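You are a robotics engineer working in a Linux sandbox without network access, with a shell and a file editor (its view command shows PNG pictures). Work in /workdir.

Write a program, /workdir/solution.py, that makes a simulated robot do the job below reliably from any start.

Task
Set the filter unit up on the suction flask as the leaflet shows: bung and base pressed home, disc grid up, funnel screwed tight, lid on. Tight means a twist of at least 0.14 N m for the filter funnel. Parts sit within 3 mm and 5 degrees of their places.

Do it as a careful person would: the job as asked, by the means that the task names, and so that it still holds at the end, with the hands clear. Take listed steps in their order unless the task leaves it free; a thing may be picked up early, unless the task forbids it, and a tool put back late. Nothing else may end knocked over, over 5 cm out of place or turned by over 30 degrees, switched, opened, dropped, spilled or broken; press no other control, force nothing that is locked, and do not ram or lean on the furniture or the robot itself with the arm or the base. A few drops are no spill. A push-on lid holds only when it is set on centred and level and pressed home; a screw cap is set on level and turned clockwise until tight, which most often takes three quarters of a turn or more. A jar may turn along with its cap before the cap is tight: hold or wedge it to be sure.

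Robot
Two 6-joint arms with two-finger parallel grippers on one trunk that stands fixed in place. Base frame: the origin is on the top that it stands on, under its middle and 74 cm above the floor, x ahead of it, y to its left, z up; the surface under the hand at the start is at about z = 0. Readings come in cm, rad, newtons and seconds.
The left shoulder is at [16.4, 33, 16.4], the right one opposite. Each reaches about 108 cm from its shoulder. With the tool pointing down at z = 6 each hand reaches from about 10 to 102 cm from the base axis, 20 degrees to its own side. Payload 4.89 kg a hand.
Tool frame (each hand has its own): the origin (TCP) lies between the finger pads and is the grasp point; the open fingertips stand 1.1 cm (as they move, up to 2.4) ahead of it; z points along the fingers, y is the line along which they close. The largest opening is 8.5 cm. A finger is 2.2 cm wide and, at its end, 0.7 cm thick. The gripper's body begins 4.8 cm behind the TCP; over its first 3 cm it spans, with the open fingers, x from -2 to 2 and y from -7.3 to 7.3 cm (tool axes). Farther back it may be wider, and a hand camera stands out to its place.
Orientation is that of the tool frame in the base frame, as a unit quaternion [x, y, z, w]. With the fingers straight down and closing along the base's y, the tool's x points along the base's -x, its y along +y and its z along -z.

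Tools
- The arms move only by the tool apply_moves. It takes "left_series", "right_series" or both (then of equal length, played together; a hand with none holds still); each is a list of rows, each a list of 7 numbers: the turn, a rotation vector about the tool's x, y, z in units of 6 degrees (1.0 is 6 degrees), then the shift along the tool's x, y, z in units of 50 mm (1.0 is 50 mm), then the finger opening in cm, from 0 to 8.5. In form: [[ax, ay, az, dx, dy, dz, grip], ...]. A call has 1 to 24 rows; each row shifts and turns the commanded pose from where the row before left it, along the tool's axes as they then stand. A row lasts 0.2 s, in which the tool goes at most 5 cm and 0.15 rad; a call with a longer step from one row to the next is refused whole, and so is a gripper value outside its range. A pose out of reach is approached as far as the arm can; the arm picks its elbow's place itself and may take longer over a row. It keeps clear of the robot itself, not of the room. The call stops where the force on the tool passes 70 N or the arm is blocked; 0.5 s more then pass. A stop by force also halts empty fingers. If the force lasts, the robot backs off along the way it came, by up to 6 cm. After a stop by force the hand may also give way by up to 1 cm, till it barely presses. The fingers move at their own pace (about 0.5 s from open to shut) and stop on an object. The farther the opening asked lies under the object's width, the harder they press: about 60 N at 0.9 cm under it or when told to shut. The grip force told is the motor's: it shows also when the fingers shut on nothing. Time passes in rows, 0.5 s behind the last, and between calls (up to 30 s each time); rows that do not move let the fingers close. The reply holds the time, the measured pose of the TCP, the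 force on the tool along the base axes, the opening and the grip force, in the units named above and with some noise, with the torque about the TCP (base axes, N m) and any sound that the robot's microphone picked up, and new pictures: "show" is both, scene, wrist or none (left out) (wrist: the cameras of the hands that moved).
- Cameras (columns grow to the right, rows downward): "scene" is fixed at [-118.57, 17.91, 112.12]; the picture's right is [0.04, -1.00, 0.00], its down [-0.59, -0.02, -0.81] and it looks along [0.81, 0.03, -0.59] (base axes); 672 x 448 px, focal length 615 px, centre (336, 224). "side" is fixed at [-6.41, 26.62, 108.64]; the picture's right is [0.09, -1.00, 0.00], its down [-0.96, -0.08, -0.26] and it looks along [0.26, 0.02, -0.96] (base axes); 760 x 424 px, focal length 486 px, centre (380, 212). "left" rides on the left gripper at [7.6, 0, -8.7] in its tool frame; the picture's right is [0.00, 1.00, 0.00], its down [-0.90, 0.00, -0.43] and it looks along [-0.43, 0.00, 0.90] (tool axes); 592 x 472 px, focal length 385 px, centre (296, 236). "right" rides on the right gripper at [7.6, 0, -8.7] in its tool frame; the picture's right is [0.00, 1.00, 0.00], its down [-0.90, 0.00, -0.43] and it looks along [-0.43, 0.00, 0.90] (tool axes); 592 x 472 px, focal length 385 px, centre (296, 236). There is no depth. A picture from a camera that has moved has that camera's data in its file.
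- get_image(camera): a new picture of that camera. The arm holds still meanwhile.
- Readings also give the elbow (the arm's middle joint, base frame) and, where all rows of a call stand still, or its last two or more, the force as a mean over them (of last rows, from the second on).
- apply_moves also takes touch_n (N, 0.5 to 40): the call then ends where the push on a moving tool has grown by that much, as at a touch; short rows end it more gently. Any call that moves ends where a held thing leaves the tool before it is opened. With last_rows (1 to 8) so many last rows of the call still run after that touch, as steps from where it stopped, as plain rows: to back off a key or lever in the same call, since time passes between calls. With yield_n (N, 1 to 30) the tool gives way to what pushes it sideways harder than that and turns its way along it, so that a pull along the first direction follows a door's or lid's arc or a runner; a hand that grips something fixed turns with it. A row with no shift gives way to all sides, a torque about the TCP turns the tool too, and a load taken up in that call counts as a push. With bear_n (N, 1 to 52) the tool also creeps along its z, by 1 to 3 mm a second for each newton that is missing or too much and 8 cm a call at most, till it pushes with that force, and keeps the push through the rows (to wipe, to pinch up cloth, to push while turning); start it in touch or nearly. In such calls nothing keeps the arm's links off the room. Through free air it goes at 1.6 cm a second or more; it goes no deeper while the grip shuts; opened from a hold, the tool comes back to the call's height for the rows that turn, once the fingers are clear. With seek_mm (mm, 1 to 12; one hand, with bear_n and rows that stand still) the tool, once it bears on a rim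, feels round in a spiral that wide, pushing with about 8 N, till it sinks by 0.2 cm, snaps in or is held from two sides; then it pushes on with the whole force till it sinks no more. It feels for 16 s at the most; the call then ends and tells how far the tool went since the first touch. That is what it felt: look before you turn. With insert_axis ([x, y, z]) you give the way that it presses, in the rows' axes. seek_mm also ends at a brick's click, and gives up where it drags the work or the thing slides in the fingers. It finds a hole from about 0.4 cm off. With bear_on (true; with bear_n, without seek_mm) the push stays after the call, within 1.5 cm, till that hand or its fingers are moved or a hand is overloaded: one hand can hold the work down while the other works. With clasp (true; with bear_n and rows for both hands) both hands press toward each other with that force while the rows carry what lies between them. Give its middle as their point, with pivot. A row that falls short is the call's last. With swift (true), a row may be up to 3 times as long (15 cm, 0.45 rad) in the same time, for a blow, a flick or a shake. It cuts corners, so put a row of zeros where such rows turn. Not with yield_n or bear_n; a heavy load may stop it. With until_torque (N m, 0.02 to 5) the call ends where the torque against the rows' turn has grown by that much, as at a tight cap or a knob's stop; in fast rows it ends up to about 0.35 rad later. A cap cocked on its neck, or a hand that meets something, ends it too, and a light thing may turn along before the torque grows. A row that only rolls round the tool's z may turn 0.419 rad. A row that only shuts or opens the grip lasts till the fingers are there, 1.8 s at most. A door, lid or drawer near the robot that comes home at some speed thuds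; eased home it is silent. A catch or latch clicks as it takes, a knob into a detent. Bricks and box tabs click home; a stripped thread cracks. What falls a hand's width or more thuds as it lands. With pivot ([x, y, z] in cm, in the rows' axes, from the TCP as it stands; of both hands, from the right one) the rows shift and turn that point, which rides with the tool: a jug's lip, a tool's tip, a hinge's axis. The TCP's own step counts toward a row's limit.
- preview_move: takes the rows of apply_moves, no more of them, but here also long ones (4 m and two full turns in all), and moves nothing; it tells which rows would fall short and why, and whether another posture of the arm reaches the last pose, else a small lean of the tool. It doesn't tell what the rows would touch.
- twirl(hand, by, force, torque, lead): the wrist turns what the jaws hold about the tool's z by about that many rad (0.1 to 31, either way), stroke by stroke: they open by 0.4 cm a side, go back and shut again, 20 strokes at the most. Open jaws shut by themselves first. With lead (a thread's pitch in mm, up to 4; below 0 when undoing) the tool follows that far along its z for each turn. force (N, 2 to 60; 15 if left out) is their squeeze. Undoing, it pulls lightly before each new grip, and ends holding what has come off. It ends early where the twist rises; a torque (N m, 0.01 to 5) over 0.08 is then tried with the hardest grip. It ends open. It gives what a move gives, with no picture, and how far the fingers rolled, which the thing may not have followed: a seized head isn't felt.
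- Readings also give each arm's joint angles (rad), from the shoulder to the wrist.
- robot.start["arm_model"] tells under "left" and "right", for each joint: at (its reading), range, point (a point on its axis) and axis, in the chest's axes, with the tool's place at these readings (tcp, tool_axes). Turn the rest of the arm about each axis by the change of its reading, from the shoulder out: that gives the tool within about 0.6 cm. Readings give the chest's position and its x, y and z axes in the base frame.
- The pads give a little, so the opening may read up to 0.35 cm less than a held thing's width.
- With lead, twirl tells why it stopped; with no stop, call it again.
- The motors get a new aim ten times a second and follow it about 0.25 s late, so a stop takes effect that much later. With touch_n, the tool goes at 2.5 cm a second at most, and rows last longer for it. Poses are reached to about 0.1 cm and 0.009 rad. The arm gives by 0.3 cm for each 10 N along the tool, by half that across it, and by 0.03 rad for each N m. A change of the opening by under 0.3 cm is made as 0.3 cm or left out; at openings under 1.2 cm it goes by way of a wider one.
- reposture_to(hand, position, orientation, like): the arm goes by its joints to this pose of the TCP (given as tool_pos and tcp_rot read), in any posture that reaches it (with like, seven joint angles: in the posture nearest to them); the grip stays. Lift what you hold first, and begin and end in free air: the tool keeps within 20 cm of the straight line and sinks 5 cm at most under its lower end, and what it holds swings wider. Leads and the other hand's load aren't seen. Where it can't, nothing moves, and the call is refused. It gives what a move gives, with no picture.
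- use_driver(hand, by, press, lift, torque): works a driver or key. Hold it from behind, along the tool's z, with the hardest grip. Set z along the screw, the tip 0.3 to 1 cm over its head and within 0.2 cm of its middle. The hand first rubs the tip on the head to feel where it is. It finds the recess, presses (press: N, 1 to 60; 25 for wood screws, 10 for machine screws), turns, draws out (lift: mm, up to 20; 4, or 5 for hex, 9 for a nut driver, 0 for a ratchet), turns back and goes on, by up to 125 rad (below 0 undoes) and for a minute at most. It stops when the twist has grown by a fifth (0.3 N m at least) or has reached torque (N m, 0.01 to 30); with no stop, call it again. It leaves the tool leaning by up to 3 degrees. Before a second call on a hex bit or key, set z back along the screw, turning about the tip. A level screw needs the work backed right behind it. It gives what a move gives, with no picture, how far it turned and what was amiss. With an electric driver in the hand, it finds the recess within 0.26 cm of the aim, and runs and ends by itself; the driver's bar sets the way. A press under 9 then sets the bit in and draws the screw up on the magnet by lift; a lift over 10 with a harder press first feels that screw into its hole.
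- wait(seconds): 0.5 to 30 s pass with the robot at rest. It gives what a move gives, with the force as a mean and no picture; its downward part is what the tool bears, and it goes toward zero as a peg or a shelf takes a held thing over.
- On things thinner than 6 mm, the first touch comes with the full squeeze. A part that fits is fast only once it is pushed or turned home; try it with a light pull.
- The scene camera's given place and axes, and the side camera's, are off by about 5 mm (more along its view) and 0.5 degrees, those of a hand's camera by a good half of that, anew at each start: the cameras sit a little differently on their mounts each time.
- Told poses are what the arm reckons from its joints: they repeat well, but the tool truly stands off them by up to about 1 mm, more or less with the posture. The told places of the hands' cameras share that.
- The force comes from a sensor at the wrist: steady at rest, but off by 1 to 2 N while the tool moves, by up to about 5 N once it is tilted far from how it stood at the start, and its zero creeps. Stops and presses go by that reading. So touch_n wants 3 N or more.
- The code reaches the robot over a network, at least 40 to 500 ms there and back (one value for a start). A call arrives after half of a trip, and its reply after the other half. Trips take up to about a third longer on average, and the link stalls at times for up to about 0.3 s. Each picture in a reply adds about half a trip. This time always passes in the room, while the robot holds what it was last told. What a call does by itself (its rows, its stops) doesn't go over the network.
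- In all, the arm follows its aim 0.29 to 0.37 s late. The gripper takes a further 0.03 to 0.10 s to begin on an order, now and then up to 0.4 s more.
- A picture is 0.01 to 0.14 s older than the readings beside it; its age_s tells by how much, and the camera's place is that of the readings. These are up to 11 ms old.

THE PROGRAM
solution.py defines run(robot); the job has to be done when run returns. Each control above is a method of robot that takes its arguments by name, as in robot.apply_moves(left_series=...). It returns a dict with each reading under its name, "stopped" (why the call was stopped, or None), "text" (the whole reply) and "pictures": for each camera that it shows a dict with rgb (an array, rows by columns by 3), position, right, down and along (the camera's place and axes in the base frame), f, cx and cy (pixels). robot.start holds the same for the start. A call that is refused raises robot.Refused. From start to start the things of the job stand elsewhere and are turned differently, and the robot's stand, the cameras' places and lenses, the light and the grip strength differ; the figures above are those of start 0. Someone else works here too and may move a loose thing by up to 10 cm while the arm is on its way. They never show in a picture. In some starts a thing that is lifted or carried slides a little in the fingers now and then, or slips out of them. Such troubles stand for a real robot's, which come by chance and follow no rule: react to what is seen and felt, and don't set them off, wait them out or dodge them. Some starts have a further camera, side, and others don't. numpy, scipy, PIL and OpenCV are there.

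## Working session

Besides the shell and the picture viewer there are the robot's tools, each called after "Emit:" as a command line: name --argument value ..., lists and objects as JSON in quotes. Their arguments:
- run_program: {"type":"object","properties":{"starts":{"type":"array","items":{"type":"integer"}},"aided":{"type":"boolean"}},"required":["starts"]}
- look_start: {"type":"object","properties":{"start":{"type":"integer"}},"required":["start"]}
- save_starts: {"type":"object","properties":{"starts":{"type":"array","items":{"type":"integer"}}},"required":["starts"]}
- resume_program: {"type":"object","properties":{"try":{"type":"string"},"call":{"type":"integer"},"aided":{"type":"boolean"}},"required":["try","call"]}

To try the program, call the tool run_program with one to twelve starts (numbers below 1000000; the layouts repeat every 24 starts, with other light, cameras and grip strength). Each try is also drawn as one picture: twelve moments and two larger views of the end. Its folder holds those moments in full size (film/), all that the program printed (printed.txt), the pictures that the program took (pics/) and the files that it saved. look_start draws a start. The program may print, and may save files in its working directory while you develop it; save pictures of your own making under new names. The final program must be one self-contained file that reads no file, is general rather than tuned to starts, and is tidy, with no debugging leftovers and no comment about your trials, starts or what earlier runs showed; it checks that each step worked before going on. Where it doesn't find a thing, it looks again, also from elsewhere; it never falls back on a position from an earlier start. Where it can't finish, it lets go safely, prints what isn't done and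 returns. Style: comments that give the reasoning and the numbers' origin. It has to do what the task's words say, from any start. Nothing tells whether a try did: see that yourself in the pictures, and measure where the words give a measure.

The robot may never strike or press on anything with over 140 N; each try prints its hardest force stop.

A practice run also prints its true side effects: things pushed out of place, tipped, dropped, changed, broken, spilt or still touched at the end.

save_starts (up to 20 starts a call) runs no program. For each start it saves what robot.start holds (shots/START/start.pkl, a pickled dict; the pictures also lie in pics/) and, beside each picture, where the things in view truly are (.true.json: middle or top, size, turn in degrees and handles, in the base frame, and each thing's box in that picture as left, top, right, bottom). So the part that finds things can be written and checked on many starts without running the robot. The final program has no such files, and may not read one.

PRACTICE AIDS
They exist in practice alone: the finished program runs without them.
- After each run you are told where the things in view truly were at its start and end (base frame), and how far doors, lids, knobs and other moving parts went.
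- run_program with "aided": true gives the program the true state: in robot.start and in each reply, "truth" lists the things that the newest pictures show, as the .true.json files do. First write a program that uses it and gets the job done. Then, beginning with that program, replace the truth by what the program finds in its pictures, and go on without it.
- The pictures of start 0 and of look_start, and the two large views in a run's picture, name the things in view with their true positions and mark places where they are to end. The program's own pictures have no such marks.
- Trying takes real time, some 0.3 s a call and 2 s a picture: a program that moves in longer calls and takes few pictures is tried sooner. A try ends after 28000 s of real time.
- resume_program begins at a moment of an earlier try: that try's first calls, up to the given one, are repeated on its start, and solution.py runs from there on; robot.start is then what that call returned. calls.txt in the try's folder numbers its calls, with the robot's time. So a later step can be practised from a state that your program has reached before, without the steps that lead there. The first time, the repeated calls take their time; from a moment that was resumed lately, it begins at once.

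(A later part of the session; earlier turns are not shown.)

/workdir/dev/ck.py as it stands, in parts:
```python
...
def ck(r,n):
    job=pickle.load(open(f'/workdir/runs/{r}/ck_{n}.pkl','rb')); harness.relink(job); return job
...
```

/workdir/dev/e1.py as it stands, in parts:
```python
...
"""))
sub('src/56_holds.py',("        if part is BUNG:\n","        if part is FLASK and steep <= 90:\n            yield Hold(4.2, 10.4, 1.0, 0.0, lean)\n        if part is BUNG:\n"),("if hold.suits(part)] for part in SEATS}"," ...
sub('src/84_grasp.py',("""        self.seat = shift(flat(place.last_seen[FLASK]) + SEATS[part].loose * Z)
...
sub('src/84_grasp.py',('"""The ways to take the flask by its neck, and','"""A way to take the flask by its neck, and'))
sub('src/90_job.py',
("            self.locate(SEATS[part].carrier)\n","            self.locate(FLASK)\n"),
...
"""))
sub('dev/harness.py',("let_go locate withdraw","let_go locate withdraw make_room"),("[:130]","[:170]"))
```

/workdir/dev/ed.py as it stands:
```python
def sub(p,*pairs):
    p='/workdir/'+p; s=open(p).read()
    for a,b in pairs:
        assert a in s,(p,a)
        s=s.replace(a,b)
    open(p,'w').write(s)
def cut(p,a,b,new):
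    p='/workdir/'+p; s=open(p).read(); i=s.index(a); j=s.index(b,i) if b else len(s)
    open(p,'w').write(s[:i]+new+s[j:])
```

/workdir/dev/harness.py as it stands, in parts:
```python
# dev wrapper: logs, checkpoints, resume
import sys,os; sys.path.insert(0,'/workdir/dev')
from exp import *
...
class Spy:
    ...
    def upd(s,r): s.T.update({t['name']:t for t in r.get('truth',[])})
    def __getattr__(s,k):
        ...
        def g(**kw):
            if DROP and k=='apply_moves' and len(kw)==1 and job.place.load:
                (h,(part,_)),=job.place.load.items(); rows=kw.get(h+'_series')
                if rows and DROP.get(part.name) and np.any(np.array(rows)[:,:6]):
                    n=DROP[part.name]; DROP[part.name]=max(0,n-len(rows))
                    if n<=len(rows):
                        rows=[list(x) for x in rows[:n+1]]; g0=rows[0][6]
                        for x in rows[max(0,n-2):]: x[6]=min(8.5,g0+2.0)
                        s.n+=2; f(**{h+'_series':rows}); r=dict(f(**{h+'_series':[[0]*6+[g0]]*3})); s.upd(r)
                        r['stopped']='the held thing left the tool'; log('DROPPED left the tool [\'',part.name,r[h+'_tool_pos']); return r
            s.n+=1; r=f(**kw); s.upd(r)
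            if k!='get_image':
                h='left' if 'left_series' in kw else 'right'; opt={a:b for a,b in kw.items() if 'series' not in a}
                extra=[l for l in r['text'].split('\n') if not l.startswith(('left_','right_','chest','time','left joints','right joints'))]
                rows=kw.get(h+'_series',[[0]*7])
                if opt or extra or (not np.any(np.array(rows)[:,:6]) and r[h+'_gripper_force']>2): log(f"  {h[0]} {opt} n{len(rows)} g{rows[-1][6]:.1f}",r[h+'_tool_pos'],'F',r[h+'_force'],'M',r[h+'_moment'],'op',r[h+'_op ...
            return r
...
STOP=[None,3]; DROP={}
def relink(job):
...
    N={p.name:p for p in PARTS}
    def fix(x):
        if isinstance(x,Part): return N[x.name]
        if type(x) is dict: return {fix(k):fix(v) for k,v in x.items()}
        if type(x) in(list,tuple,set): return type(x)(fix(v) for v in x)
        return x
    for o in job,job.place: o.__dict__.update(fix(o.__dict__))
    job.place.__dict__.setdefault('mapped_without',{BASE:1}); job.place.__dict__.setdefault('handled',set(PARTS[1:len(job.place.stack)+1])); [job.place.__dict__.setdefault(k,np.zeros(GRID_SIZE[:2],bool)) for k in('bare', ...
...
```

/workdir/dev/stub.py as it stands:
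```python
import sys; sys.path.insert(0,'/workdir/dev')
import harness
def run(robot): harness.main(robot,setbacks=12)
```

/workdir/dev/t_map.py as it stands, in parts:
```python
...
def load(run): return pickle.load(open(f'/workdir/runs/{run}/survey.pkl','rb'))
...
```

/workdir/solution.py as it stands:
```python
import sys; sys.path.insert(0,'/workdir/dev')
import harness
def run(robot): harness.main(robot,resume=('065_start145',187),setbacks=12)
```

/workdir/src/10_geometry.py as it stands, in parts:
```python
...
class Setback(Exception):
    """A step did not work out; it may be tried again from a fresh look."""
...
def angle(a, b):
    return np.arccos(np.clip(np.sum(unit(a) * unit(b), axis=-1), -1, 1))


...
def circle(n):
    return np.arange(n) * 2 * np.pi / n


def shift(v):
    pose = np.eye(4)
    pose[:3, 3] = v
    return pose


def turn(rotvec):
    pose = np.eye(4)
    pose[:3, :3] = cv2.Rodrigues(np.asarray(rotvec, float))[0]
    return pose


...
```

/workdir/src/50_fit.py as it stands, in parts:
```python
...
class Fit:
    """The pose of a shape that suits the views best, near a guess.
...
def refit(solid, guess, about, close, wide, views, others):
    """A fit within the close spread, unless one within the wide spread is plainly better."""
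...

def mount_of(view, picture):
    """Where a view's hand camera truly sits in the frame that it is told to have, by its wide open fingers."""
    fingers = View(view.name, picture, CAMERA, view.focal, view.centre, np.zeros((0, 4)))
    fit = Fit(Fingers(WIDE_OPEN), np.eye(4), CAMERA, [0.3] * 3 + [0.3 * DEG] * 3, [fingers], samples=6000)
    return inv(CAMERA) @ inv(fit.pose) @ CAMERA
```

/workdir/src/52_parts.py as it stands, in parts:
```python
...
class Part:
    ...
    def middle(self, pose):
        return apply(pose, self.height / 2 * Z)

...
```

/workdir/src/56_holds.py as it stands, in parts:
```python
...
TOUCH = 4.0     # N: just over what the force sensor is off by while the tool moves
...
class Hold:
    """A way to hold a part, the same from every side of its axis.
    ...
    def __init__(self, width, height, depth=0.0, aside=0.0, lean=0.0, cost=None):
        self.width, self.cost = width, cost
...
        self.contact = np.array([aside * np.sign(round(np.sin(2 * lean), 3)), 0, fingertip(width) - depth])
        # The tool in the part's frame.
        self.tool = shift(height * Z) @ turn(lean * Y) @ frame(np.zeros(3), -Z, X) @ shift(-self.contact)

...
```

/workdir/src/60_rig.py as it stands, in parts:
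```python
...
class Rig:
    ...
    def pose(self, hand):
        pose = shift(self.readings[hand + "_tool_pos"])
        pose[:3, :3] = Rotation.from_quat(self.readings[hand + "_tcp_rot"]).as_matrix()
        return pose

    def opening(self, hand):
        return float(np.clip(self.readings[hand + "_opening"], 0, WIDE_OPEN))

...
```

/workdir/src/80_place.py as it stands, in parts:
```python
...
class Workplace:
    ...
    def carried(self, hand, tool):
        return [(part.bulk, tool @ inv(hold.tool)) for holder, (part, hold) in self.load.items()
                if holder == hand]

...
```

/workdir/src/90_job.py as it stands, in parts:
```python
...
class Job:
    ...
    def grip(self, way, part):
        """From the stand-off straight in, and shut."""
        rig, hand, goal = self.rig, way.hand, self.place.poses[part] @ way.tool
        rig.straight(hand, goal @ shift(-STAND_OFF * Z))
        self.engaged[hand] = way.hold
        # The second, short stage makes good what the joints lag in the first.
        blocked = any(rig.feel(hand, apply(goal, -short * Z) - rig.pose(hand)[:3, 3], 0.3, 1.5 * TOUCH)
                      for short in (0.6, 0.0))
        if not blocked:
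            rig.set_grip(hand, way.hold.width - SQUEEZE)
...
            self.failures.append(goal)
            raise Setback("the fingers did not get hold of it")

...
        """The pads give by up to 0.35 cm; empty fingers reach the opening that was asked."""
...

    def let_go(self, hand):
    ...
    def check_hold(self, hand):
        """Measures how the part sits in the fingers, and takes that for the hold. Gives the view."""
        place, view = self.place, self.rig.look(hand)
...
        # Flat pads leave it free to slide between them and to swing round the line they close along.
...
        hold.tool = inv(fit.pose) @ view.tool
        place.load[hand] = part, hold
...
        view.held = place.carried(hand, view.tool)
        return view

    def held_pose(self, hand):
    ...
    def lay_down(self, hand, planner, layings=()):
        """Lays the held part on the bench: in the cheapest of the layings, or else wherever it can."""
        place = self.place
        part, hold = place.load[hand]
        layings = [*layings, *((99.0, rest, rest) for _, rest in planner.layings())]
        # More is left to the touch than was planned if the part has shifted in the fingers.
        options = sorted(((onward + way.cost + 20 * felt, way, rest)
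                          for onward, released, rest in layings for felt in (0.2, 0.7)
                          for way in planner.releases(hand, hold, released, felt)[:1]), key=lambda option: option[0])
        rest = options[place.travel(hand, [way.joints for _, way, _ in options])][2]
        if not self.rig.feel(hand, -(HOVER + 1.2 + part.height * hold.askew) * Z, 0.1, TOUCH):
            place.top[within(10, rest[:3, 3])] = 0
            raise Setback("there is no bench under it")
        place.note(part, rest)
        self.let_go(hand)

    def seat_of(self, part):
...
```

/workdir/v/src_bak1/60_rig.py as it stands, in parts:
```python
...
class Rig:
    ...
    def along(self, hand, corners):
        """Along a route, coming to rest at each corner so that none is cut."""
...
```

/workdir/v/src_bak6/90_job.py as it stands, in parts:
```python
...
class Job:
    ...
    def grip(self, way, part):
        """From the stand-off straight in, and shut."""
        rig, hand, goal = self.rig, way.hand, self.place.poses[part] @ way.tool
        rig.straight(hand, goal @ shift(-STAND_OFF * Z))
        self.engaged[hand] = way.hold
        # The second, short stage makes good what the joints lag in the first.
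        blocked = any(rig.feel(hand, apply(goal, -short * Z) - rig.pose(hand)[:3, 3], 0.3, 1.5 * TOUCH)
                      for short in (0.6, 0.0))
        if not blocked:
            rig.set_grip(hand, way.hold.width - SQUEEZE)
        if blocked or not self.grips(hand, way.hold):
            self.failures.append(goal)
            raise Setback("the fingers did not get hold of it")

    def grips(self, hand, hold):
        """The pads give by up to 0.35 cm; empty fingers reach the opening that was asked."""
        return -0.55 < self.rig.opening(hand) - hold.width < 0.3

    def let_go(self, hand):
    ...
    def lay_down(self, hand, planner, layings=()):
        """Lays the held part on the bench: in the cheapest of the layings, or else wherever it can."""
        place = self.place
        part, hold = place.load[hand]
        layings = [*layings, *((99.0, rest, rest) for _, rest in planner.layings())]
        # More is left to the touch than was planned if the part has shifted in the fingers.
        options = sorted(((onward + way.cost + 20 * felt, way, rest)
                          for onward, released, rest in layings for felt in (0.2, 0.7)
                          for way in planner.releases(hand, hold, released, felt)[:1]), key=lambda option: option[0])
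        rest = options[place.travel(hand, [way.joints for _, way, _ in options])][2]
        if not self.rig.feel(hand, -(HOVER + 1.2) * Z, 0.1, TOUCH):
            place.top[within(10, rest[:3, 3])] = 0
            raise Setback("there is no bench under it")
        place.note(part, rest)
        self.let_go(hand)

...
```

```bash
cd /workdir/dev; cat > /tmp/e.py <<'E'
import sys; sys.path.insert(0,'/workdir/dev')
from ed import *
sub('src/90_job.py',
('''        if blocked or not self.grips(hand, way.hold):
''','''        if blocked or not self.grips(hand, way.hold, 0.3):
'''),
('''    def grips(self, hand, hold):
        """The pads give by up to 0.35 cm; empty fingers reach the opening that was asked."""
        return -0.55 < self.rig.opening(hand) - hold.width < 0.3
''','''    def grips(self, hand, hold, excess=np.inf):
        """The pads give by up to 0.35 cm; empty fingers reach the opening that was asked."""
        return -0.55 < self.rig.opening(hand) - hold.width < excess
'''),
('''        part, hold = place.load[hand]
        # Flat pads leave it free to slide between them and to swing round the line they close along.
        fit = refit(part.solid, view.tool @ inv(hold.tool), view.tool @ shift(hold.contact),
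                    [0.1, 0.03, 0.1, 0.01, 0.02, 0.01], [0.5, 0.03, 0.5, 0.01, 0.15, 0.01], [view],
                    [(other.solid, place.poses[other]) for other in place.stack if other in place.poses])
        if not self.grips(hand, hold) or fit.support < 0.25:
            raise Setback("it does not sit in the fingers")
        hold = copy.copy(hold)
        hold.tool = inv(fit.pose) @ view.tool
        place.load[hand] = part, hold
        view.held = place.carried(hand, view.tool)
        return view
''','''        part, before = place.load[hand]
        if not self.grips(hand, before):
            raise Setback("it is no longer in the fingers")
        hold, guess, contact = copy.copy(before), view.tool @ inv(before.tool), view.tool @ shift(before.contact)
        stack = [(other.solid, place.poses[other]) for other in place.stack if other in place.poses]
        # Flat pads leave it free to slide between them and to swing round the line they close along.
        fit = refit(part.solid, guess, contact, [0.1, 0.03, 0.1, 0.01, 0.02, 0.01],
                    [0.5, 0.03, 0.5, 0.01, 0.15, 0.01], [view], stack)
        if fit.support < 0.25 or not self.grips(hand, hold, 0.3):
            hold.askew, hold.cost = True, None
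            fit = max((Fit(part.solid, contact @ turn(swing * Y) @ inv(contact) @ guess, contact,
                           [0.5, 0.1, 0.5, 0.1, 0.15, 0.1], [view], stack, 6000) for swing in circle(18)),
                      key=lambda fit: fit.support * min(fit.count, 100))
        hold.tool = inv(fit.pose) @ view.tool
        place.load[hand] = part, hold
        if hold.askew and not before.askew:
            raise Setback("it has swung round in the fingers")
        view.held = place.carried(hand, view.tool)
        return view
'''),
('''-(HOVER + 1.2) * Z, 0.1, TOUCH):''','''-(HOVER + 1.2 + part.height * hold.askew) * Z, 0.1, TOUCH):'''))
sub('src/56_holds.py',('''        self.width, self.cost = width, cost
''','''        self.width, self.cost = width, cost
        self.askew = False      # whether the part has since swung far round in the fingers
'''))
sub('dev/harness.py',("def relink(job):\n","def relink(job):\n    Hold.askew=False\n"))
E
python3 /tmp/e.py; cat > t_b.py <<'E'
from ck import *
job=ck('066_start145',346); pl=job.place; rig=job.rig
R='/workdir/runs/066_start145/'
p0,V0=pickle.load(open(R+'fit_0345_hfunnel.pkl','rb')); view=V0[0]; view.held=[]
part,before=pl.load['left']; guess, contact = view.tool @ inv(before.tool), view.tool @ shift(before.contact)
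t=time.time()
for swing in circle(18):
    f=Fit(part.solid, contact @ turn(swing * Y) @ inv(contact) @ guess, contact,[0.5, 0.1, 0.5, 0.1, 0.15, 0.1], [view], [], 6000)
    print(round(swing/DEG),round(f.support,2),f.count,part.middle(f.pose).round(1),round(angle(f.pose[:3,2],Z)/DEG))
print(time.time()-t,'TRUE [24.9, 17.3, 23.8] t67')
E
python3 t_b.py
```

```text
0 0.16 472 [25.8 19.8 23.7] 16
20 0.12 430 [26.9 21.9 23.7] 26
40 0.14 420 [27.1 22.1 22.5] 53
60 0.17 468 [27.6 22.7 23.2] 70
80 0.17 372 [27.3 22.8 24.4] 81
100 0.29 203 [26.7 21.7 25.7] 114
120 0.28 202 [27.1 22.3 26.9] 123
140 0.25 257 [26.8 21.4 26. ] 126
160 0.26 277 [26.3 21.3 27.7] 156
180 0.29 257 [26.1 21.  27.8] 164
200 0.19 300 [25.6 20.2 26.5] 159
220 0.16 414 [25.3 19.6 25.3] 130
240 0.19 433 [24.6 18.3 24.8] 104
260 0.35 421 [24.9 18.2 24.6] 84
280 0.31 315 [25.  18.4 24.5] 78
300 0.34 320 [25.  18.4 24.4] 73
320 0.32 433 [25.4 19.  23.8] 56
340 0.16 472 [25.8 19.7 23.4] 31
3.9651761054992676 TRUE [24.9, 17.3, 23.8] t67
```

```bash
cd /workdir/dev; cat > t_b.py <<'E'
from ck import *
job=ck('066_start145',346); pl=job.place; rig=job.rig
R='/workdir/runs/066_start145/'
for n in (345,349,355):
  p0,V0=pickle.load(open(R+f'fit_0{n}_hfunnel.pkl','rb')); view=V0[0]; view.held=[]
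  part,before=pl.load['left']; guess, contact = view.tool @ inv(before.tool), view.tool @ shift(before.contact)
  t=time.time()
  G=[contact @ turn(swing * Y) @ inv(contact) @ guess for swing in circle(18)]
  for kept in (6,2,1):
    F=sorted((Fit(part.solid,g,shift(part.middle(g)-contact[:3,3])@contact,[0.7, 0.15, 0.7, 0.1, 0.15, 0.1], [view], [], 6000) for g in G),key=lambda f:-f.support*min(f.count,100))[:kept]
    G=[f.pose for f in F]
    print([(round(f.support,2),f.count,part.middle(f.pose).round(1),round(angle(f.pose[:3,2],Z)/DEG)) for f in F[:3]])
  print(time.time()-t,'TRUE [24.9, 17.3, 23.8] t67')
E
python3 t_b.py | sed 's/np.float64//g;s/array//g'
```

```text
[((0.36), 324, ([24.6, 17.7, 23.9]), 75), ((0.35), 414, ([24.7, 17.9, 23.8]), 54), ((0.33), 418, ([25.2, 19.3, 24.6]), 56)]
[((0.43), 370, ([24. , 16.4, 23.5]), 75), ((0.36), 415, ([24.7, 17.9, 23.8]), 54)]
[((0.48), 369, ([24. , 16.4, 23.5]), 75)]
5.732287406921387 TRUE [24.9, 17.3, 23.8] t67
[((0.37), 324, ([24.6, 17.7, 23.9]), 75), ((0.35), 414, ([24.7, 17.9, 23.8]), 54), ((0.34), 415, ([25.2, 19.6, 24.7]), 53)]
[((0.45), 369, ([24. , 16.4, 23.5]), 75), ((0.45), 374, ([24.2, 16.8, 23.7]), 73)]
[((0.45), 374, ([24.2, 16.7, 23.7]), 73)]
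5.4243505001068115 TRUE [24.9, 17.3, 23.8] t67
[((0.36), 324, ([24.6, 17.7, 23.9]), 75), ((0.34), 413, ([24.7, 18. , 23.8]), 54), ((0.32), 419, ([25.3, 19.3, 24.6]), 56)]
[((0.46), 371, ([24. , 16.3, 23.3]), 71), ((0.45), 369, ([24. , 16.4, 23.3]), 59)]
[((0.47), 370, ([24. , 16.3, 23.3]), 70)]
5.650781631469727 TRUE [24.9, 17.3, 23.8] t67
```

```bash
cd /workdir/dev; cat > /tmp/e.py <<'E'
import sys; sys.path.insert(0,'/workdir/dev')
from ed import *
sub('src/90_job.py',
('''        if fit.support < 0.25 or not self.grips(hand, hold, 0.3):
            hold.askew, hold.cost = True, None
            fit = max((Fit(part.solid, contact @ turn(swing * Y) @ inv(contact) @ guess, contact,
                           [0.5, 0.1, 0.5, 0.1, 0.15, 0.1], [view], stack, 6000) for swing in circle(18)),
                      key=lambda fit: fit.support * min(fit.count, 100))
        hold.tool = inv(fit.pose) @ view.tool
        place.load[hand] = part, hold
        if hold.askew and not before.askew:
            raise Setback("it has swung round in the fingers")
''','''        place.load[hand] = part, hold
        if not hold.askew and (fit.support < 0.25 or not self.grips(hand, hold, 0.3)):
            hold.askew, hold.cost = True, None
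            hold.tool = inv(swung_pose(part, guess, contact, view, stack)) @ view.tool
            raise Setback("it has swung round in the fingers")
        hold.tool = inv(fit.pose) @ view.tool
'''),
('''        part, before = place.load[hand]
        if not self.grips(hand, before):
''','''        part, hold = place.load[hand]
        if not self.grips(hand, hold):
'''),
('copy.copy(before), view.tool @ inv(before.tool), view.tool @ shift(before.contact)','copy.copy(hold), view.tool @ inv(hold.tool), view.tool @ shift(hold.contact)'))
sub('src/50_fit.py',('''def mount_of(view''','''def swung_pose(part, pose, contact, view, others):
    """The pose, to about 1 cm, of a held part that may have swung by any angle about the contact's y."""
    poses = [contact @ turn(swing * Y) @ inv(contact) @ pose for swing in circle(18)]
    for kept in (6, 2, 1):
        fits = [Fit(part.solid, pose, shift(part.middle(pose) - contact[:3, 3]) @ contact,
                    [0.7, 0.15, 0.7, 0.1, 0.15, 0.1], [view], others, 6000) for pose in poses]
        poses = [fit.pose for fit in sorted(fits, key=lambda fit: -fit.support * min(fit.count, 100))[:kept]]
    return poses[0]


def mount_of(view'''))
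E
python3 /tmp/e.py; cd ..; sed "s/harness.main(robot,/harness.main(robot,resume=('066_start145',346),/" dev/stub.py > solution.py
```

```text
(no output)
```

Emit:
resume_program --try "066_start145" --call 346 --aided true

```text
start 145: the program ran to its end; ended at 928 s after 79 calls; force stops 0; side effects: none; picture: runs/067_start145/film.png
truly, at the start (base frame, cm): suction flask middle [26.1, 20.6, 5.5], turned -11.0 degrees; filter disc middle [36.3, 42.4, 0.5], turned 43.0 degrees; funnel lid middle [13.6, 10.9, 1.3], turned -54.0 degrees; silicone bung middle [22.3, 1.2, 1.4], turned 24.0 degrees; filter base middle [11.5, 20.7, 2.8], turned -24.0 degrees; filter funnel middle [36.6, 24.6, 2.8], turned 80.0 degrees; stem holder middle [25.0, 51.5, 1.8], turned -90.0 degrees; filter leaflet middle [58.9, 25.9, 13.3], turned -98.0 degrees; green oxygen sensor middle [24.0, -12.6, 4.3], turned -90.0 degrees; blue acidity sensor middle [24.0, -16.2, 4.3], turned -90.0 degrees; yellow turbidity sensor middle [24.0, -19.8, 4.3], turned -90.0 degrees; red conductivity sensor middle [24.0, -23.4, 4.3], turned -90.0 degrees
truly, at the end (base frame, cm): suction flask middle [26.5, 20.6, 5.5], turned -43.0 degrees; filter disc middle [26.4, 20.8, 15.9], turned -50.0 degrees; funnel lid middle [26.4, 20.8, 23.3], turned -25.0 degrees; silicone bung middle [26.4, 20.8, 11.1], turned 13.0 degrees; filter base middle [26.4, 20.8, 11.7], turned -81.0 degrees; filter funnel middle [26.4, 20.8, 18.7], turned -176.0 degrees
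The filter unit is set up.
stack 6 calls 425 real 179 cpu 20 MB 258
```

```bash
cd /workdir; dev/sm.sh 067_start145; python3 - <<'E'
import sys; sys.path.insert(0,'/workdir/dev')
from ed import *
sub('dev/harness.py',("            s.n+=1; r=f(**kw); s.upd(r)\n","            s.n+=1; r=f(**kw); s.upd(r)\n            if 'left_joint angles' in r: print(s.n,k,r['left_joint angles'],r['right_joint angles'],r['left_opening'],r['right_opening'],file=open('joints.txt','a'))\n"))
E
sed "s/harness.main(robot,/harness.main(robot,resume=('066_start145',301),stop='lid',/;s/setbacks=12/setbacks=0/" dev/stub.py > solution.py
```

```text
== 067_start145
@350 fu@15.25 l-0 t T T @390 l-0 li@22.02
```

Emit:
resume_program --try "066_start145" --call 301 --aided true

```text
start 145: the program ran to its end; ended at 837 s after 77 calls; force stops 0; side effects: none; picture: runs/068_start145/film.png
truly, at the start (base frame, cm): suction flask middle [26.1, 20.6, 5.5], turned -11.0 degrees; filter disc middle [36.3, 42.4, 0.5], turned 43.0 degrees; funnel lid middle [13.6, 10.9, 1.3], turned -54.0 degrees; silicone bung middle [22.3, 1.2, 1.4], turned 24.0 degrees; filter base middle [11.5, 20.7, 2.8], turned -24.0 degrees; filter funnel middle [36.6, 24.6, 2.8], turned 80.0 degrees; stem holder middle [25.0, 51.5, 1.8], turned -90.0 degrees; filter leaflet middle [58.9, 25.9, 13.3], turned -98.0 degrees; green oxygen sensor middle [24.0, -12.6, 4.3], turned -90.0 degrees; blue acidity sensor middle [24.0, -16.2, 4.3], turned -90.0 degrees; yellow turbidity sensor middle [24.0, -19.8, 4.3], turned -90.0 degrees; red conductivity sensor middle [24.0, -23.4, 4.3], turned -90.0 degrees
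truly, at the end (base frame, cm): suction flask middle [27.0, 20.8, 5.5], turned -44.0 degrees; filter disc middle [26.9, 21.0, 15.9], turned -60.0 degrees; funnel lid middle [13.6, 10.9, 1.3], turned -54.0 degrees; silicone bung middle [26.9, 21.0, 11.1], turned 10.0 degrees; filter base middle [26.9, 21.0, 11.7], turned -87.0 degrees; filter funnel middle [26.9, 21.0, 18.7], turned 172.0 degrees; filter leaflet middle [58.9, 25.9, 13.3], turned -98.0 degrees; stem holder middle [25.0, 51.5, 1.8], turned -90.0 degrees; green oxygen sensor middle [24.0, -12.6, 4.3], turned -90.0 degrees; blue acidity sensor middle [24.0, -16.2, 4.3], turned -90.0 degrees
stack 5 calls 378 real 198 cpu 29 MB 254
```

```bash
cd /workdir; sed -n 336,346p runs/068_start145/calls.txt | tr '\n' ';'; grep "^3[34][0-9] " runs/068_start145/joints.txt | sed -n 6,14p | cut -c1-80; grep "hold funnel" runs/068_start145/log.txt | head -3 | cut -c1-200
```

```text
336 731.6 s apply_moves;337 733.7 s apply_moves;338 734.3 s get_image;339 737.3 s apply_moves;340 743.0 s apply_moves;341 745.3 s apply_moves;342 746.6 s apply_moves;343 746.9 s get_image;344 749.1 s apply_moves;345 749.4 s get_image;346 752.2 s apply_moves;336 apply_moves [-0.56, 0.222, 0.0, 2.466, 1.803, 0.871, 0.482] [0.328, 0.014, 0
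337 apply_moves [-0.56, 0.126, 0.0, 2.445, 1.686, 0.871, 0.482] [0.328, 0.014, 0
339 apply_moves [-0.651, 0.094, 0.0, 2.363, 1.529, 0.944, 0.41] [0.328, 0.014, 0
340 apply_moves [-0.099, -0.234, 0.0, 1.969, 1.393, 1.147, -1.812] [0.328, 0.014
341 apply_moves [-0.016, -0.288, 0.0, 1.909, 1.377, 1.178, -2.155] [0.328, 0.014
342 apply_moves [-0.005, -0.274, 0.0, 2.002, 1.484, 1.187, -2.152] [0.328, 0.014
344 apply_moves [-0.042, -0.483, 0.0, 2.149, 1.264, 1.218, -2.47] [0.328, 0.014,
346 apply_moves [-0.012, -0.492, 0.0, 2.185, 1.353, 1.253, -2.423] [0.328, 0.014
348 apply_moves [-0.002, -0.49, 0.0, 2.203, 1.382, 1.26, -2.409] [0.328, 0.014, 
[338 81s] hold funnel ['0.61', '0.61'] 464 [ 0.01 -0.    0.03  0.17  0.13 -0.1 ] [36.59 24.53  5.77] tilt 91.1 z 5.84 TRUE [36.6, 24.5, 5.8] y87.0 t91 z2.8
[345 101s] hold funnel ['0.55', '0.61'] 465 [-0.13 -0.    0.01  0.01 -3.45 -0.01] [26.06 20.74 22.73] tilt 3.3 z 18.84 TRUE [26.0, 20.6, 22.8] y45.0 t4 z18.6
[347 106s] hold funnel ['0.63', '0.63'] 468 [ 0.02 -0.   -0.01 -0.07 -0.97  0.03] [26.59 21.04 21.27] tilt 0.5 z 17.37 TRUE [26.6, 21.0, 21.3] y45.0 t1 z17.3
```

```bash
cd /workdir; sed "s/harness.main(robot,/harness.main(robot,resume=('065_start144',270),/" dev/stub.py > solution.py
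```

```text
(no output)
```

Emit:
resume_program --try "065_start144" --call 270 --aided true

```text
start 144: the program ran to its end; ended at 898 s after 128 calls; force stops 0; side effects: none; picture: runs/069_start144/film.png
truly, at the start (base frame, cm): suction flask middle [23.6, 10.6, 5.5], turned 142.0 degrees; filter disc middle [3.7, -13.1, 0.5], turned 114.0 degrees; funnel lid middle [6.6, 10.3, 1.3], turned -42.0 degrees; silicone bung middle [-7.3, 11.2, 1.4], turned -85.0 degrees; filter base middle [11.2, 25.2, 2.8], turned 159.0 degrees; filter funnel middle [16.0, 1.0, 2.8], turned -71.0 degrees; filter leaflet middle [36.9, -7.1, 13.3], turned -145.0 degrees; scrap tray middle [55.9, 61.5, 1.4], turned -135.0 degrees; new plate middle [53.7, 79.2, 0.5], turned -135.0 degrees; stem holder middle [25.8, 25.8, 1.8], turned -135.0 degrees
truly, at the end (base frame, cm): suction flask middle [24.0, 10.8, 5.5], turned 108.0 degrees; filter disc middle [24.1, 10.6, 15.9], turned 44.0 degrees; funnel lid middle [24.0, 10.6, 23.3], turned 0.0 degrees; silicone bung middle [24.1, 10.6, 11.1], turned -45.0 degrees; filter base middle [24.1, 10.6, 11.7], turned -1.0 degrees; filter funnel middle [24.1, 10.6, 18.7], turned -167.0 degrees
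The filter unit is set up.
stack 6 calls 398 real 250 cpu 33 MB 259
```

```bash
cd /workdir; cp dev/stub.py solution.py
```

```text
(no output)
```

Emit:
run_program --starts '[146,147,148,149,150,151,153,154,155,156]' --aided true

```text
start 146: the program ran to its end; ended at 761 s after 339 calls; force stops 0; side effects: none; picture: runs/070_start146/film.png
truly, at the start (base frame, cm): suction flask middle [24.7, -33.2, 5.5], turned 147.0 degrees; filter disc middle [42.6, -35.7, 0.5], turned 37.0 degrees; funnel lid middle [53.1, -32.6, 1.3], turned 41.0 degrees; silicone bung middle [20.3, -20.6, 1.4], turned -45.0 degrees; filter base middle [34.1, -15.5, 2.8], turned 6.0 degrees; filter funnel middle [35.5, -58.4, 2.8], turned -15.0 degrees; filter leaflet middle [52.8, -4.3, 13.3], turned -53.0 degrees; green oxygen sensor middle [57.7, -59.1, 4.3], turned -45.0 degrees; blue acidity sensor middle [60.3, -61.6, 4.3], turned -45.0 degrees; yellow turbidity sensor middle [62.8, -64.2, 4.3], turned -45.0 degrees; red conductivity sensor middle [65.4, -66.7, 4.3], turned -45.0 degrees; sensor holder middle [64.4, -65.7, 2.5], turned -45.0 degrees; wiper shaft middle [67.9, -69.3, 5.5], turned -45.0 degrees; wiper brush middle [71.2, -72.6, 4.0], turned -45.0 degrees
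truly, at the end (base frame, cm): suction flask middle [25.5, -33.1, 5.5], turned 100.0 degrees; filter disc middle [25.6, -33.3, 15.9], turned -24.0 degrees; funnel lid middle [25.7, -33.3, 23.3], turned 39.0 degrees; silicone bung middle [25.6, -33.3, 11.1], turned 51.0 degrees; filter base middle [25.6, -33.3, 11.7], turned -95.0 degrees; filter funnel middle [25.6, -33.3, 18.7], turned -166.0 degrees
The filter unit is set up.
stack 6 calls 339 real 1075 cpu 155 MB 319

start 147: the program ran to its end; ended at 159 s after 80 calls; force stops 0; side effects: none; picture: runs/070_start147/film.png
truly, at the start (base frame, cm): suction flask middle [69.9, -37.9, 5.5], turned -39.0 degrees; filter disc middle [39.2, -41.0, 0.5], turned 97.0 degrees; funnel lid middle [15.1, -24.3, 1.3], turned 51.0 degrees; silicone bung middle [45.7, -35.4, 1.4], turned -127.0 degrees; filter base middle [54.9, -24.1, 2.8], turned 128.0 degrees; filter funnel middle [32.3, -29.3, 2.8], turned -99.0 degrees; filter leaflet middle [32.8, -63.1, 13.3], turned 133.0 degrees; stem holder middle [61.2, -47.0, 1.8], turned 135.0 degrees; green oxygen sensor middle [16.5, -1.0, 4.3], turned 135.0 degrees; blue acidity sensor middle [14.0, 1.6, 4.3], turned 135.0 degrees; yellow turbidity sensor middle [11.5, 4.1, 4.3], turned 135.0 degrees
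truly, at the end (base frame, cm): suction flask middle [69.9, -37.9, 5.5], turned -39.0 degrees; filter disc middle [39.2, -41.0, 0.5], turned 97.0 degrees; funnel lid middle [15.1, -24.3, 1.3], turned 51.0 degrees; silicone bung middle [45.7, -35.4, 1.4], turned -127.0 degrees; filter base middle [54.9, -24.1, 2.8], turned 128.0 degrees; filter funnel middle [32.3, -29.3, 2.8], turned -99.0 degrees
Trouble with the bung: the flask stands where no hand can work on it.
Trouble with the bung: the flask stands where no hand can work on it.
Trouble with the bung: the flask stands where no hand can work on it.
Trouble with the bung: the flask stands where no hand can work on it.
Trouble with the bung: the flask stands where no hand can work on it.
Trouble with the bung: the flask stands where no hand can work on it.
Trouble with the bung: the flask stands where no hand can work on it.
Trouble with the bung: the flask stands where no hand can work on it.
Trouble with the bung: the flask stands where no hand can work on it.
Trouble with the bung: the flask stands where no hand can work on it.
Trouble with the bung: the flask stands where no hand can work on it.
Trouble with the bung: the flask stands where no hand can work on it.
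Not done: bung, base, disc, funnel, lid
stack 1 calls 80 real 592 cpu 136 MB 346

start 148: the program ran to its end; ended at 815 s after 374 calls; force stops 1, the hardest at 70 N; side effects: none; picture: runs/070_start148/film.png
truly, at the start (base frame, cm): suction flask middle [69.6, 62.3, 5.5], turned -127.0 degrees; filter disc middle [52.0, 51.8, 0.5], turned 40.0 degrees; funnel lid middle [65.7, 28.3, 1.3], turned -75.0 degrees; silicone bung middle [63.7, 44.4, 1.4], turned -69.0 degrees; filter base middle [55.4, 17.6, 2.8], turned -116.0 degrees; filter funnel middle [37.8, 38.8, 2.8], turned -20.0 degrees; filter leaflet middle [38.3, 69.3, 13.3], turned 41.0 degrees; stem holder middle [37.8, 23.7, 1.8], turned 45.0 degrees
truly, at the end (base frame, cm): suction flask middle [69.7, 62.7, 5.5], turned -146.0 degrees; filter disc middle [69.9, 62.8, 15.9], turned -4.0 degrees; funnel lid middle [69.8, 62.7, 23.3], turned -78.0 degrees; silicone bung middle [69.9, 62.8, 11.1], turned -85.0 degrees; filter base middle [69.9, 62.8, 11.7], turned -125.0 degrees; filter funnel middle [69.9, 62.8, 18.7], turned -60.0 degrees
Trouble with the funnel: it slipped out of the fingers.
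Trouble with the lid: it slipped out of the fingers.
The filter unit is set up.
stack 6 calls 374 real 1193 cpu 208 MB 366

start 149: the program ran to its end; ended at 583 s after 283 calls; force stops 0; side effects: none; picture: runs/070_start149/film.png
truly, at the start (base frame, cm): suction flask middle [51.9, -53.0, 5.5], turned -25.0 degrees; filter disc middle [66.7, -26.6, 0.5], turned 110.0 degrees; funnel lid middle [26.0, -25.4, 1.3], turned -165.0 degrees; silicone bung middle [41.1, -21.3, 1.4], turned -152.0 degrees; filter base middle [58.1, -39.1, 2.8], turned 55.0 degrees; filter funnel middle [32.4, -34.6, 2.8], turned 44.0 degrees; filter leaflet middle [32.7, -60.5, 13.3], turned 132.0 degrees; green oxygen sensor middle [23.6, -8.1, 4.3], turned 135.0 degrees; blue acidity sensor middle [21.1, -5.5, 4.3], turned 135.0 degrees; yellow turbidity sensor middle [18.5, -3.0, 4.3], turned 135.0 degrees; red conductivity sensor middle [16.0, -0.4, 4.3], turned 135.0 degrees; stem holder middle [68.2, -54.1, 1.8], turned 135.0 degrees; wiper shaft middle [13.4, 2.1, 5.5], turned 135.0 degrees; sensor holder middle [17.0, -1.4, 2.5], turned 135.0 degrees
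truly, at the end (base frame, cm): suction flask middle [52.2, -53.3, 5.5], turned -55.0 degrees; filter disc middle [52.1, -53.1, 15.9], turned 71.0 degrees; funnel lid middle [52.1, -53.0, 23.3], turned -30.0 degrees; silicone bung middle [52.1, -53.1, 11.1], turned -8.0 degrees; filter base middle [52.1, -53.1, 11.7], turned 4.0 degrees; filter funnel middle [52.1, -53.1, 18.7], turned -101.0 degrees
The filter unit is set up.
stack 6 calls 283 real 966 cpu 139 MB 360

start 150: the program ran to its end; ended at 659 s after 350 calls; force stops 0; side effects: none; picture: runs/070_start150/film.png
truly, at the start (base frame, cm): suction flask middle [50.8, -24.7, 5.5], turned -121.0 degrees; filter disc middle [58.3, -46.6, 0.5], turned 161.0 degrees; funnel lid middle [42.7, -37.9, 1.3], turned 84.0 degrees; silicone bung middle [38.6, -18.6, 1.4], turned 143.0 degrees; filter base middle [60.3, -33.1, 2.8], turned -140.0 degrees; filter funnel middle [47.0, -12.5, 2.8], turned -32.0 degrees; filter leaflet middle [38.3, -70.0, 13.3], turned 129.0 degrees; green oxygen sensor middle [23.6, -8.1, 4.3], turned 135.0 degrees; stem holder middle [68.2, -54.1, 1.8], turned 135.0 degrees; blue acidity sensor middle [21.1, -5.5, 4.3], turned 135.0 degrees; yellow turbidity sensor middle [18.5, -3.0, 4.3], turned 135.0 degrees
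truly, at the end (base frame, cm): suction flask middle [51.6, -24.2, 5.5], turned -136.0 degrees; filter disc middle [51.8, -24.0, 15.9], turned 135.0 degrees; funnel lid middle [51.9, -24.0, 23.3], turned 100.0 degrees; silicone bung middle [51.8, -24.0, 11.1], turned 67.0 degrees; filter base middle [51.8, -24.0, 11.7], turned -100.0 degrees; filter funnel middle [51.8, -24.0, 18.7], turned 64.0 degrees
Trouble with the funnel: it slipped out of the fingers.
The filter unit is set up.
stack 6 calls 350 real 1056 cpu 169 MB 323

start 151: the program ran to its end; ended at 625 s after 308 calls; force stops 0; side effects: none; picture: runs/070_start151/film.png
truly, at the start (base frame, cm): suction flask middle [37.5, -35.9, 5.5], turned 121.0 degrees; filter disc middle [71.3, -41.8, 0.5], turned 89.0 degrees; funnel lid middle [51.9, -15.2, 1.3], turned 151.0 degrees; silicone bung middle [57.7, -23.2, 1.4], turned -166.0 degrees; filter base middle [55.9, -52.0, 2.8], turned -108.0 degrees; filter funnel middle [41.8, -49.4, 2.8], turned 24.0 degrees; filter leaflet middle [30.6, -69.0, 13.3], turned 133.0 degrees; green oxygen sensor middle [23.6, -8.1, 4.3], turned 135.0 degrees; blue acidity sensor middle [21.1, -5.5, 4.3], turned 135.0 degrees; yellow turbidity sensor middle [18.5, -3.0, 4.3], turned 135.0 degrees; red conductivity sensor middle [16.0, -0.4, 4.3], turned 135.0 degrees; wiper shaft middle [13.4, 2.1, 5.5], turned 135.0 degrees; sensor holder middle [17.0, -1.4, 2.5], turned 135.0 degrees; wiper brush middle [10.1, 5.4, 4.0], turned 135.0 degrees
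truly, at the end (base frame, cm): suction flask middle [38.1, -36.1, 5.5], turned 86.0 degrees; filter disc middle [38.1, -36.4, 15.9], turned 89.0 degrees; funnel lid middle [38.2, -36.3, 23.3], turned -135.0 degrees; silicone bung middle [38.1, -36.3, 11.1], turned 140.0 degrees; filter base middle [38.1, -36.3, 11.7], turned -149.0 degrees; filter funnel middle [38.1, -36.3, 18.7], turned 76.0 degrees
The filter unit is set up.
stack 6 calls 308 real 964 cpu 135 MB 318

start 153: the program ran to its end; ended at 696 s after 379 calls; force stops 0; side effects: none; picture: runs/070_start153/film.png
truly, at the start (base frame, cm): suction flask middle [38.8, -27.0, 5.5], turned -143.0 degrees; filter disc middle [24.4, -21.8, 0.5], turned 85.0 degrees; funnel lid middle [20.5, -38.6, 1.3], turned -18.0 degrees; silicone bung middle [39.4, -42.6, 1.4], turned 98.0 degrees; filter base middle [25.9, -4.8, 2.8], turned 110.0 degrees; filter funnel middle [29.6, -58.5, 2.8], turned -108.0 degrees; filter leaflet middle [51.2, -4.1, 13.3], turned -52.0 degrees
truly, at the end (base frame, cm): suction flask middle [38.5, -26.7, 5.5], turned -148.0 degrees; filter disc middle [38.7, -26.5, 15.9], turned -174.0 degrees; funnel lid middle [38.6, -26.5, 23.3], turned 142.0 degrees; silicone bung middle [38.7, -26.5, 11.1], turned 119.0 degrees; filter base middle [38.7, -26.5, 11.7], turned 122.0 degrees; filter funnel middle [38.7, -26.5, 18.7], turned 74.0 degrees; filter leaflet middle [51.2, -4.1, 13.3], turned -52.0 degrees
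The filter unit is set up.
stack 6 calls 379 real 1092 cpu 174 MB 340

start 154: the program ran to its end; ended at 1133 s after 449 calls; force stops 0; side effects: none; picture: runs/070_start154/film.png
truly, at the start (base frame, cm): suction flask middle [33.8, -25.5, 5.5], turned 101.0 degrees; filter disc middle [18.9, -46.8, 0.5], turned -43.0 degrees; funnel lid middle [39.4, -56.1, 1.3], turned -169.0 degrees; silicone bung middle [12.3, -30.8, 1.4], turned -78.0 degrees; filter base middle [22.0, -13.0, 2.8], turned -52.0 degrees; filter funnel middle [25.7, -34.9, 2.8], turned 15.0 degrees; filter leaflet middle [46.7, -7.5, 13.3], turned -36.0 degrees
truly, at the end (base frame, cm): suction flask middle [34.0, -25.7, 5.5], turned 92.0 degrees; filter disc middle [34.0, -25.9, 15.9], turned 141.0 degrees; funnel lid middle [33.9, -25.9, 23.3], turned -125.0 degrees; silicone bung middle [34.0, -25.9, 11.1], turned -34.0 degrees; filter base middle [34.0, -25.9, 11.7], turned -94.0 degrees; filter funnel middle [34.0, -25.9, 18.7], turned 114.0 degrees
Trouble with the disc: it slipped out of the fingers.
Trouble with the disc: it slipped out of the fingers.
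The filter unit is set up.
stack 6 calls 449 real 1414 cpu 224 MB 325

start 155: the program ran to its end; ended at 580 s after 308 calls; force stops 1, the hardest at 73 N; side effects: none; picture: runs/070_start155/film.png
truly, at the start (base frame, cm): suction flask middle [49.8, -54.0, 5.5], turned -105.0 degrees; filter disc middle [41.3, -24.3, 0.5], turned -22.0 degrees; funnel lid middle [34.6, -32.4, 1.3], turned 74.0 degrees; silicone bung middle [28.6, -14.7, 1.4], turned 3.0 degrees; filter base middle [72.7, -42.6, 4.7], turned 169.0 degrees; filter funnel middle [50.3, -32.8, 2.8], turned 175.0 degrees; filter leaflet middle [30.6, -64.5, 13.3], turned 127.0 degrees; stem holder middle [72.7, -42.6, 1.8], turned 169.0 degrees; green oxygen sensor middle [23.6, -8.1, 4.3], turned 135.0 degrees
truly, at the end (base frame, cm): suction flask middle [50.5, -54.9, 5.5], turned -128.0 degrees; filter disc middle [50.7, -54.7, 15.9], turned 22.0 degrees; funnel lid middle [50.7, -54.7, 23.3], turned -166.0 degrees; silicone bung middle [50.6, -54.8, 11.1], turned 126.0 degrees; filter base middle [50.6, -54.8, 11.7], turned 91.0 degrees; filter funnel middle [50.6, -54.8, 18.7], turned -25.0 degrees
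The filter unit is set up.
stack 6 calls 308 real 993 cpu 153 MB 323

start 156: the program ran to its end; ended at 842 s after 379 calls; force stops 0; side effects: none; picture: runs/070_start156/film.png
truly, at the start (base frame, cm): suction flask middle [30.4, -20.1, 5.5], turned -45.0 degrees; filter disc middle [25.3, -12.5, 0.5], turned 162.0 degrees; funnel lid middle [28.6, -35.9, 1.3], turned -135.0 degrees; silicone bung middle [33.6, -57.5, 1.4], turned 0.0 degrees; filter base middle [14.7, -16.8, 2.8], turned 51.0 degrees; filter funnel middle [17.5, -28.7, 2.8], turned -24.0 degrees; filter leaflet middle [53.9, -12.6, 13.3], turned -28.0 degrees
truly, at the end (base frame, cm): suction flask middle [30.8, -20.0, 5.5], turned -55.0 degrees; filter disc middle [30.6, -19.8, 15.9], turned -91.0 degrees; funnel lid middle [30.6, -19.7, 23.3], turned 15.0 degrees; silicone bung middle [30.6, -19.8, 11.1], turned 47.0 degrees; filter base middle [30.6, -19.8, 11.7], turned -67.0 degrees; filter funnel middle [30.6, -19.8, 18.7], turned 115.0 degrees
The filter unit is set up.
stack 6 calls 379 real 1226 cpu 200 MB 329
```

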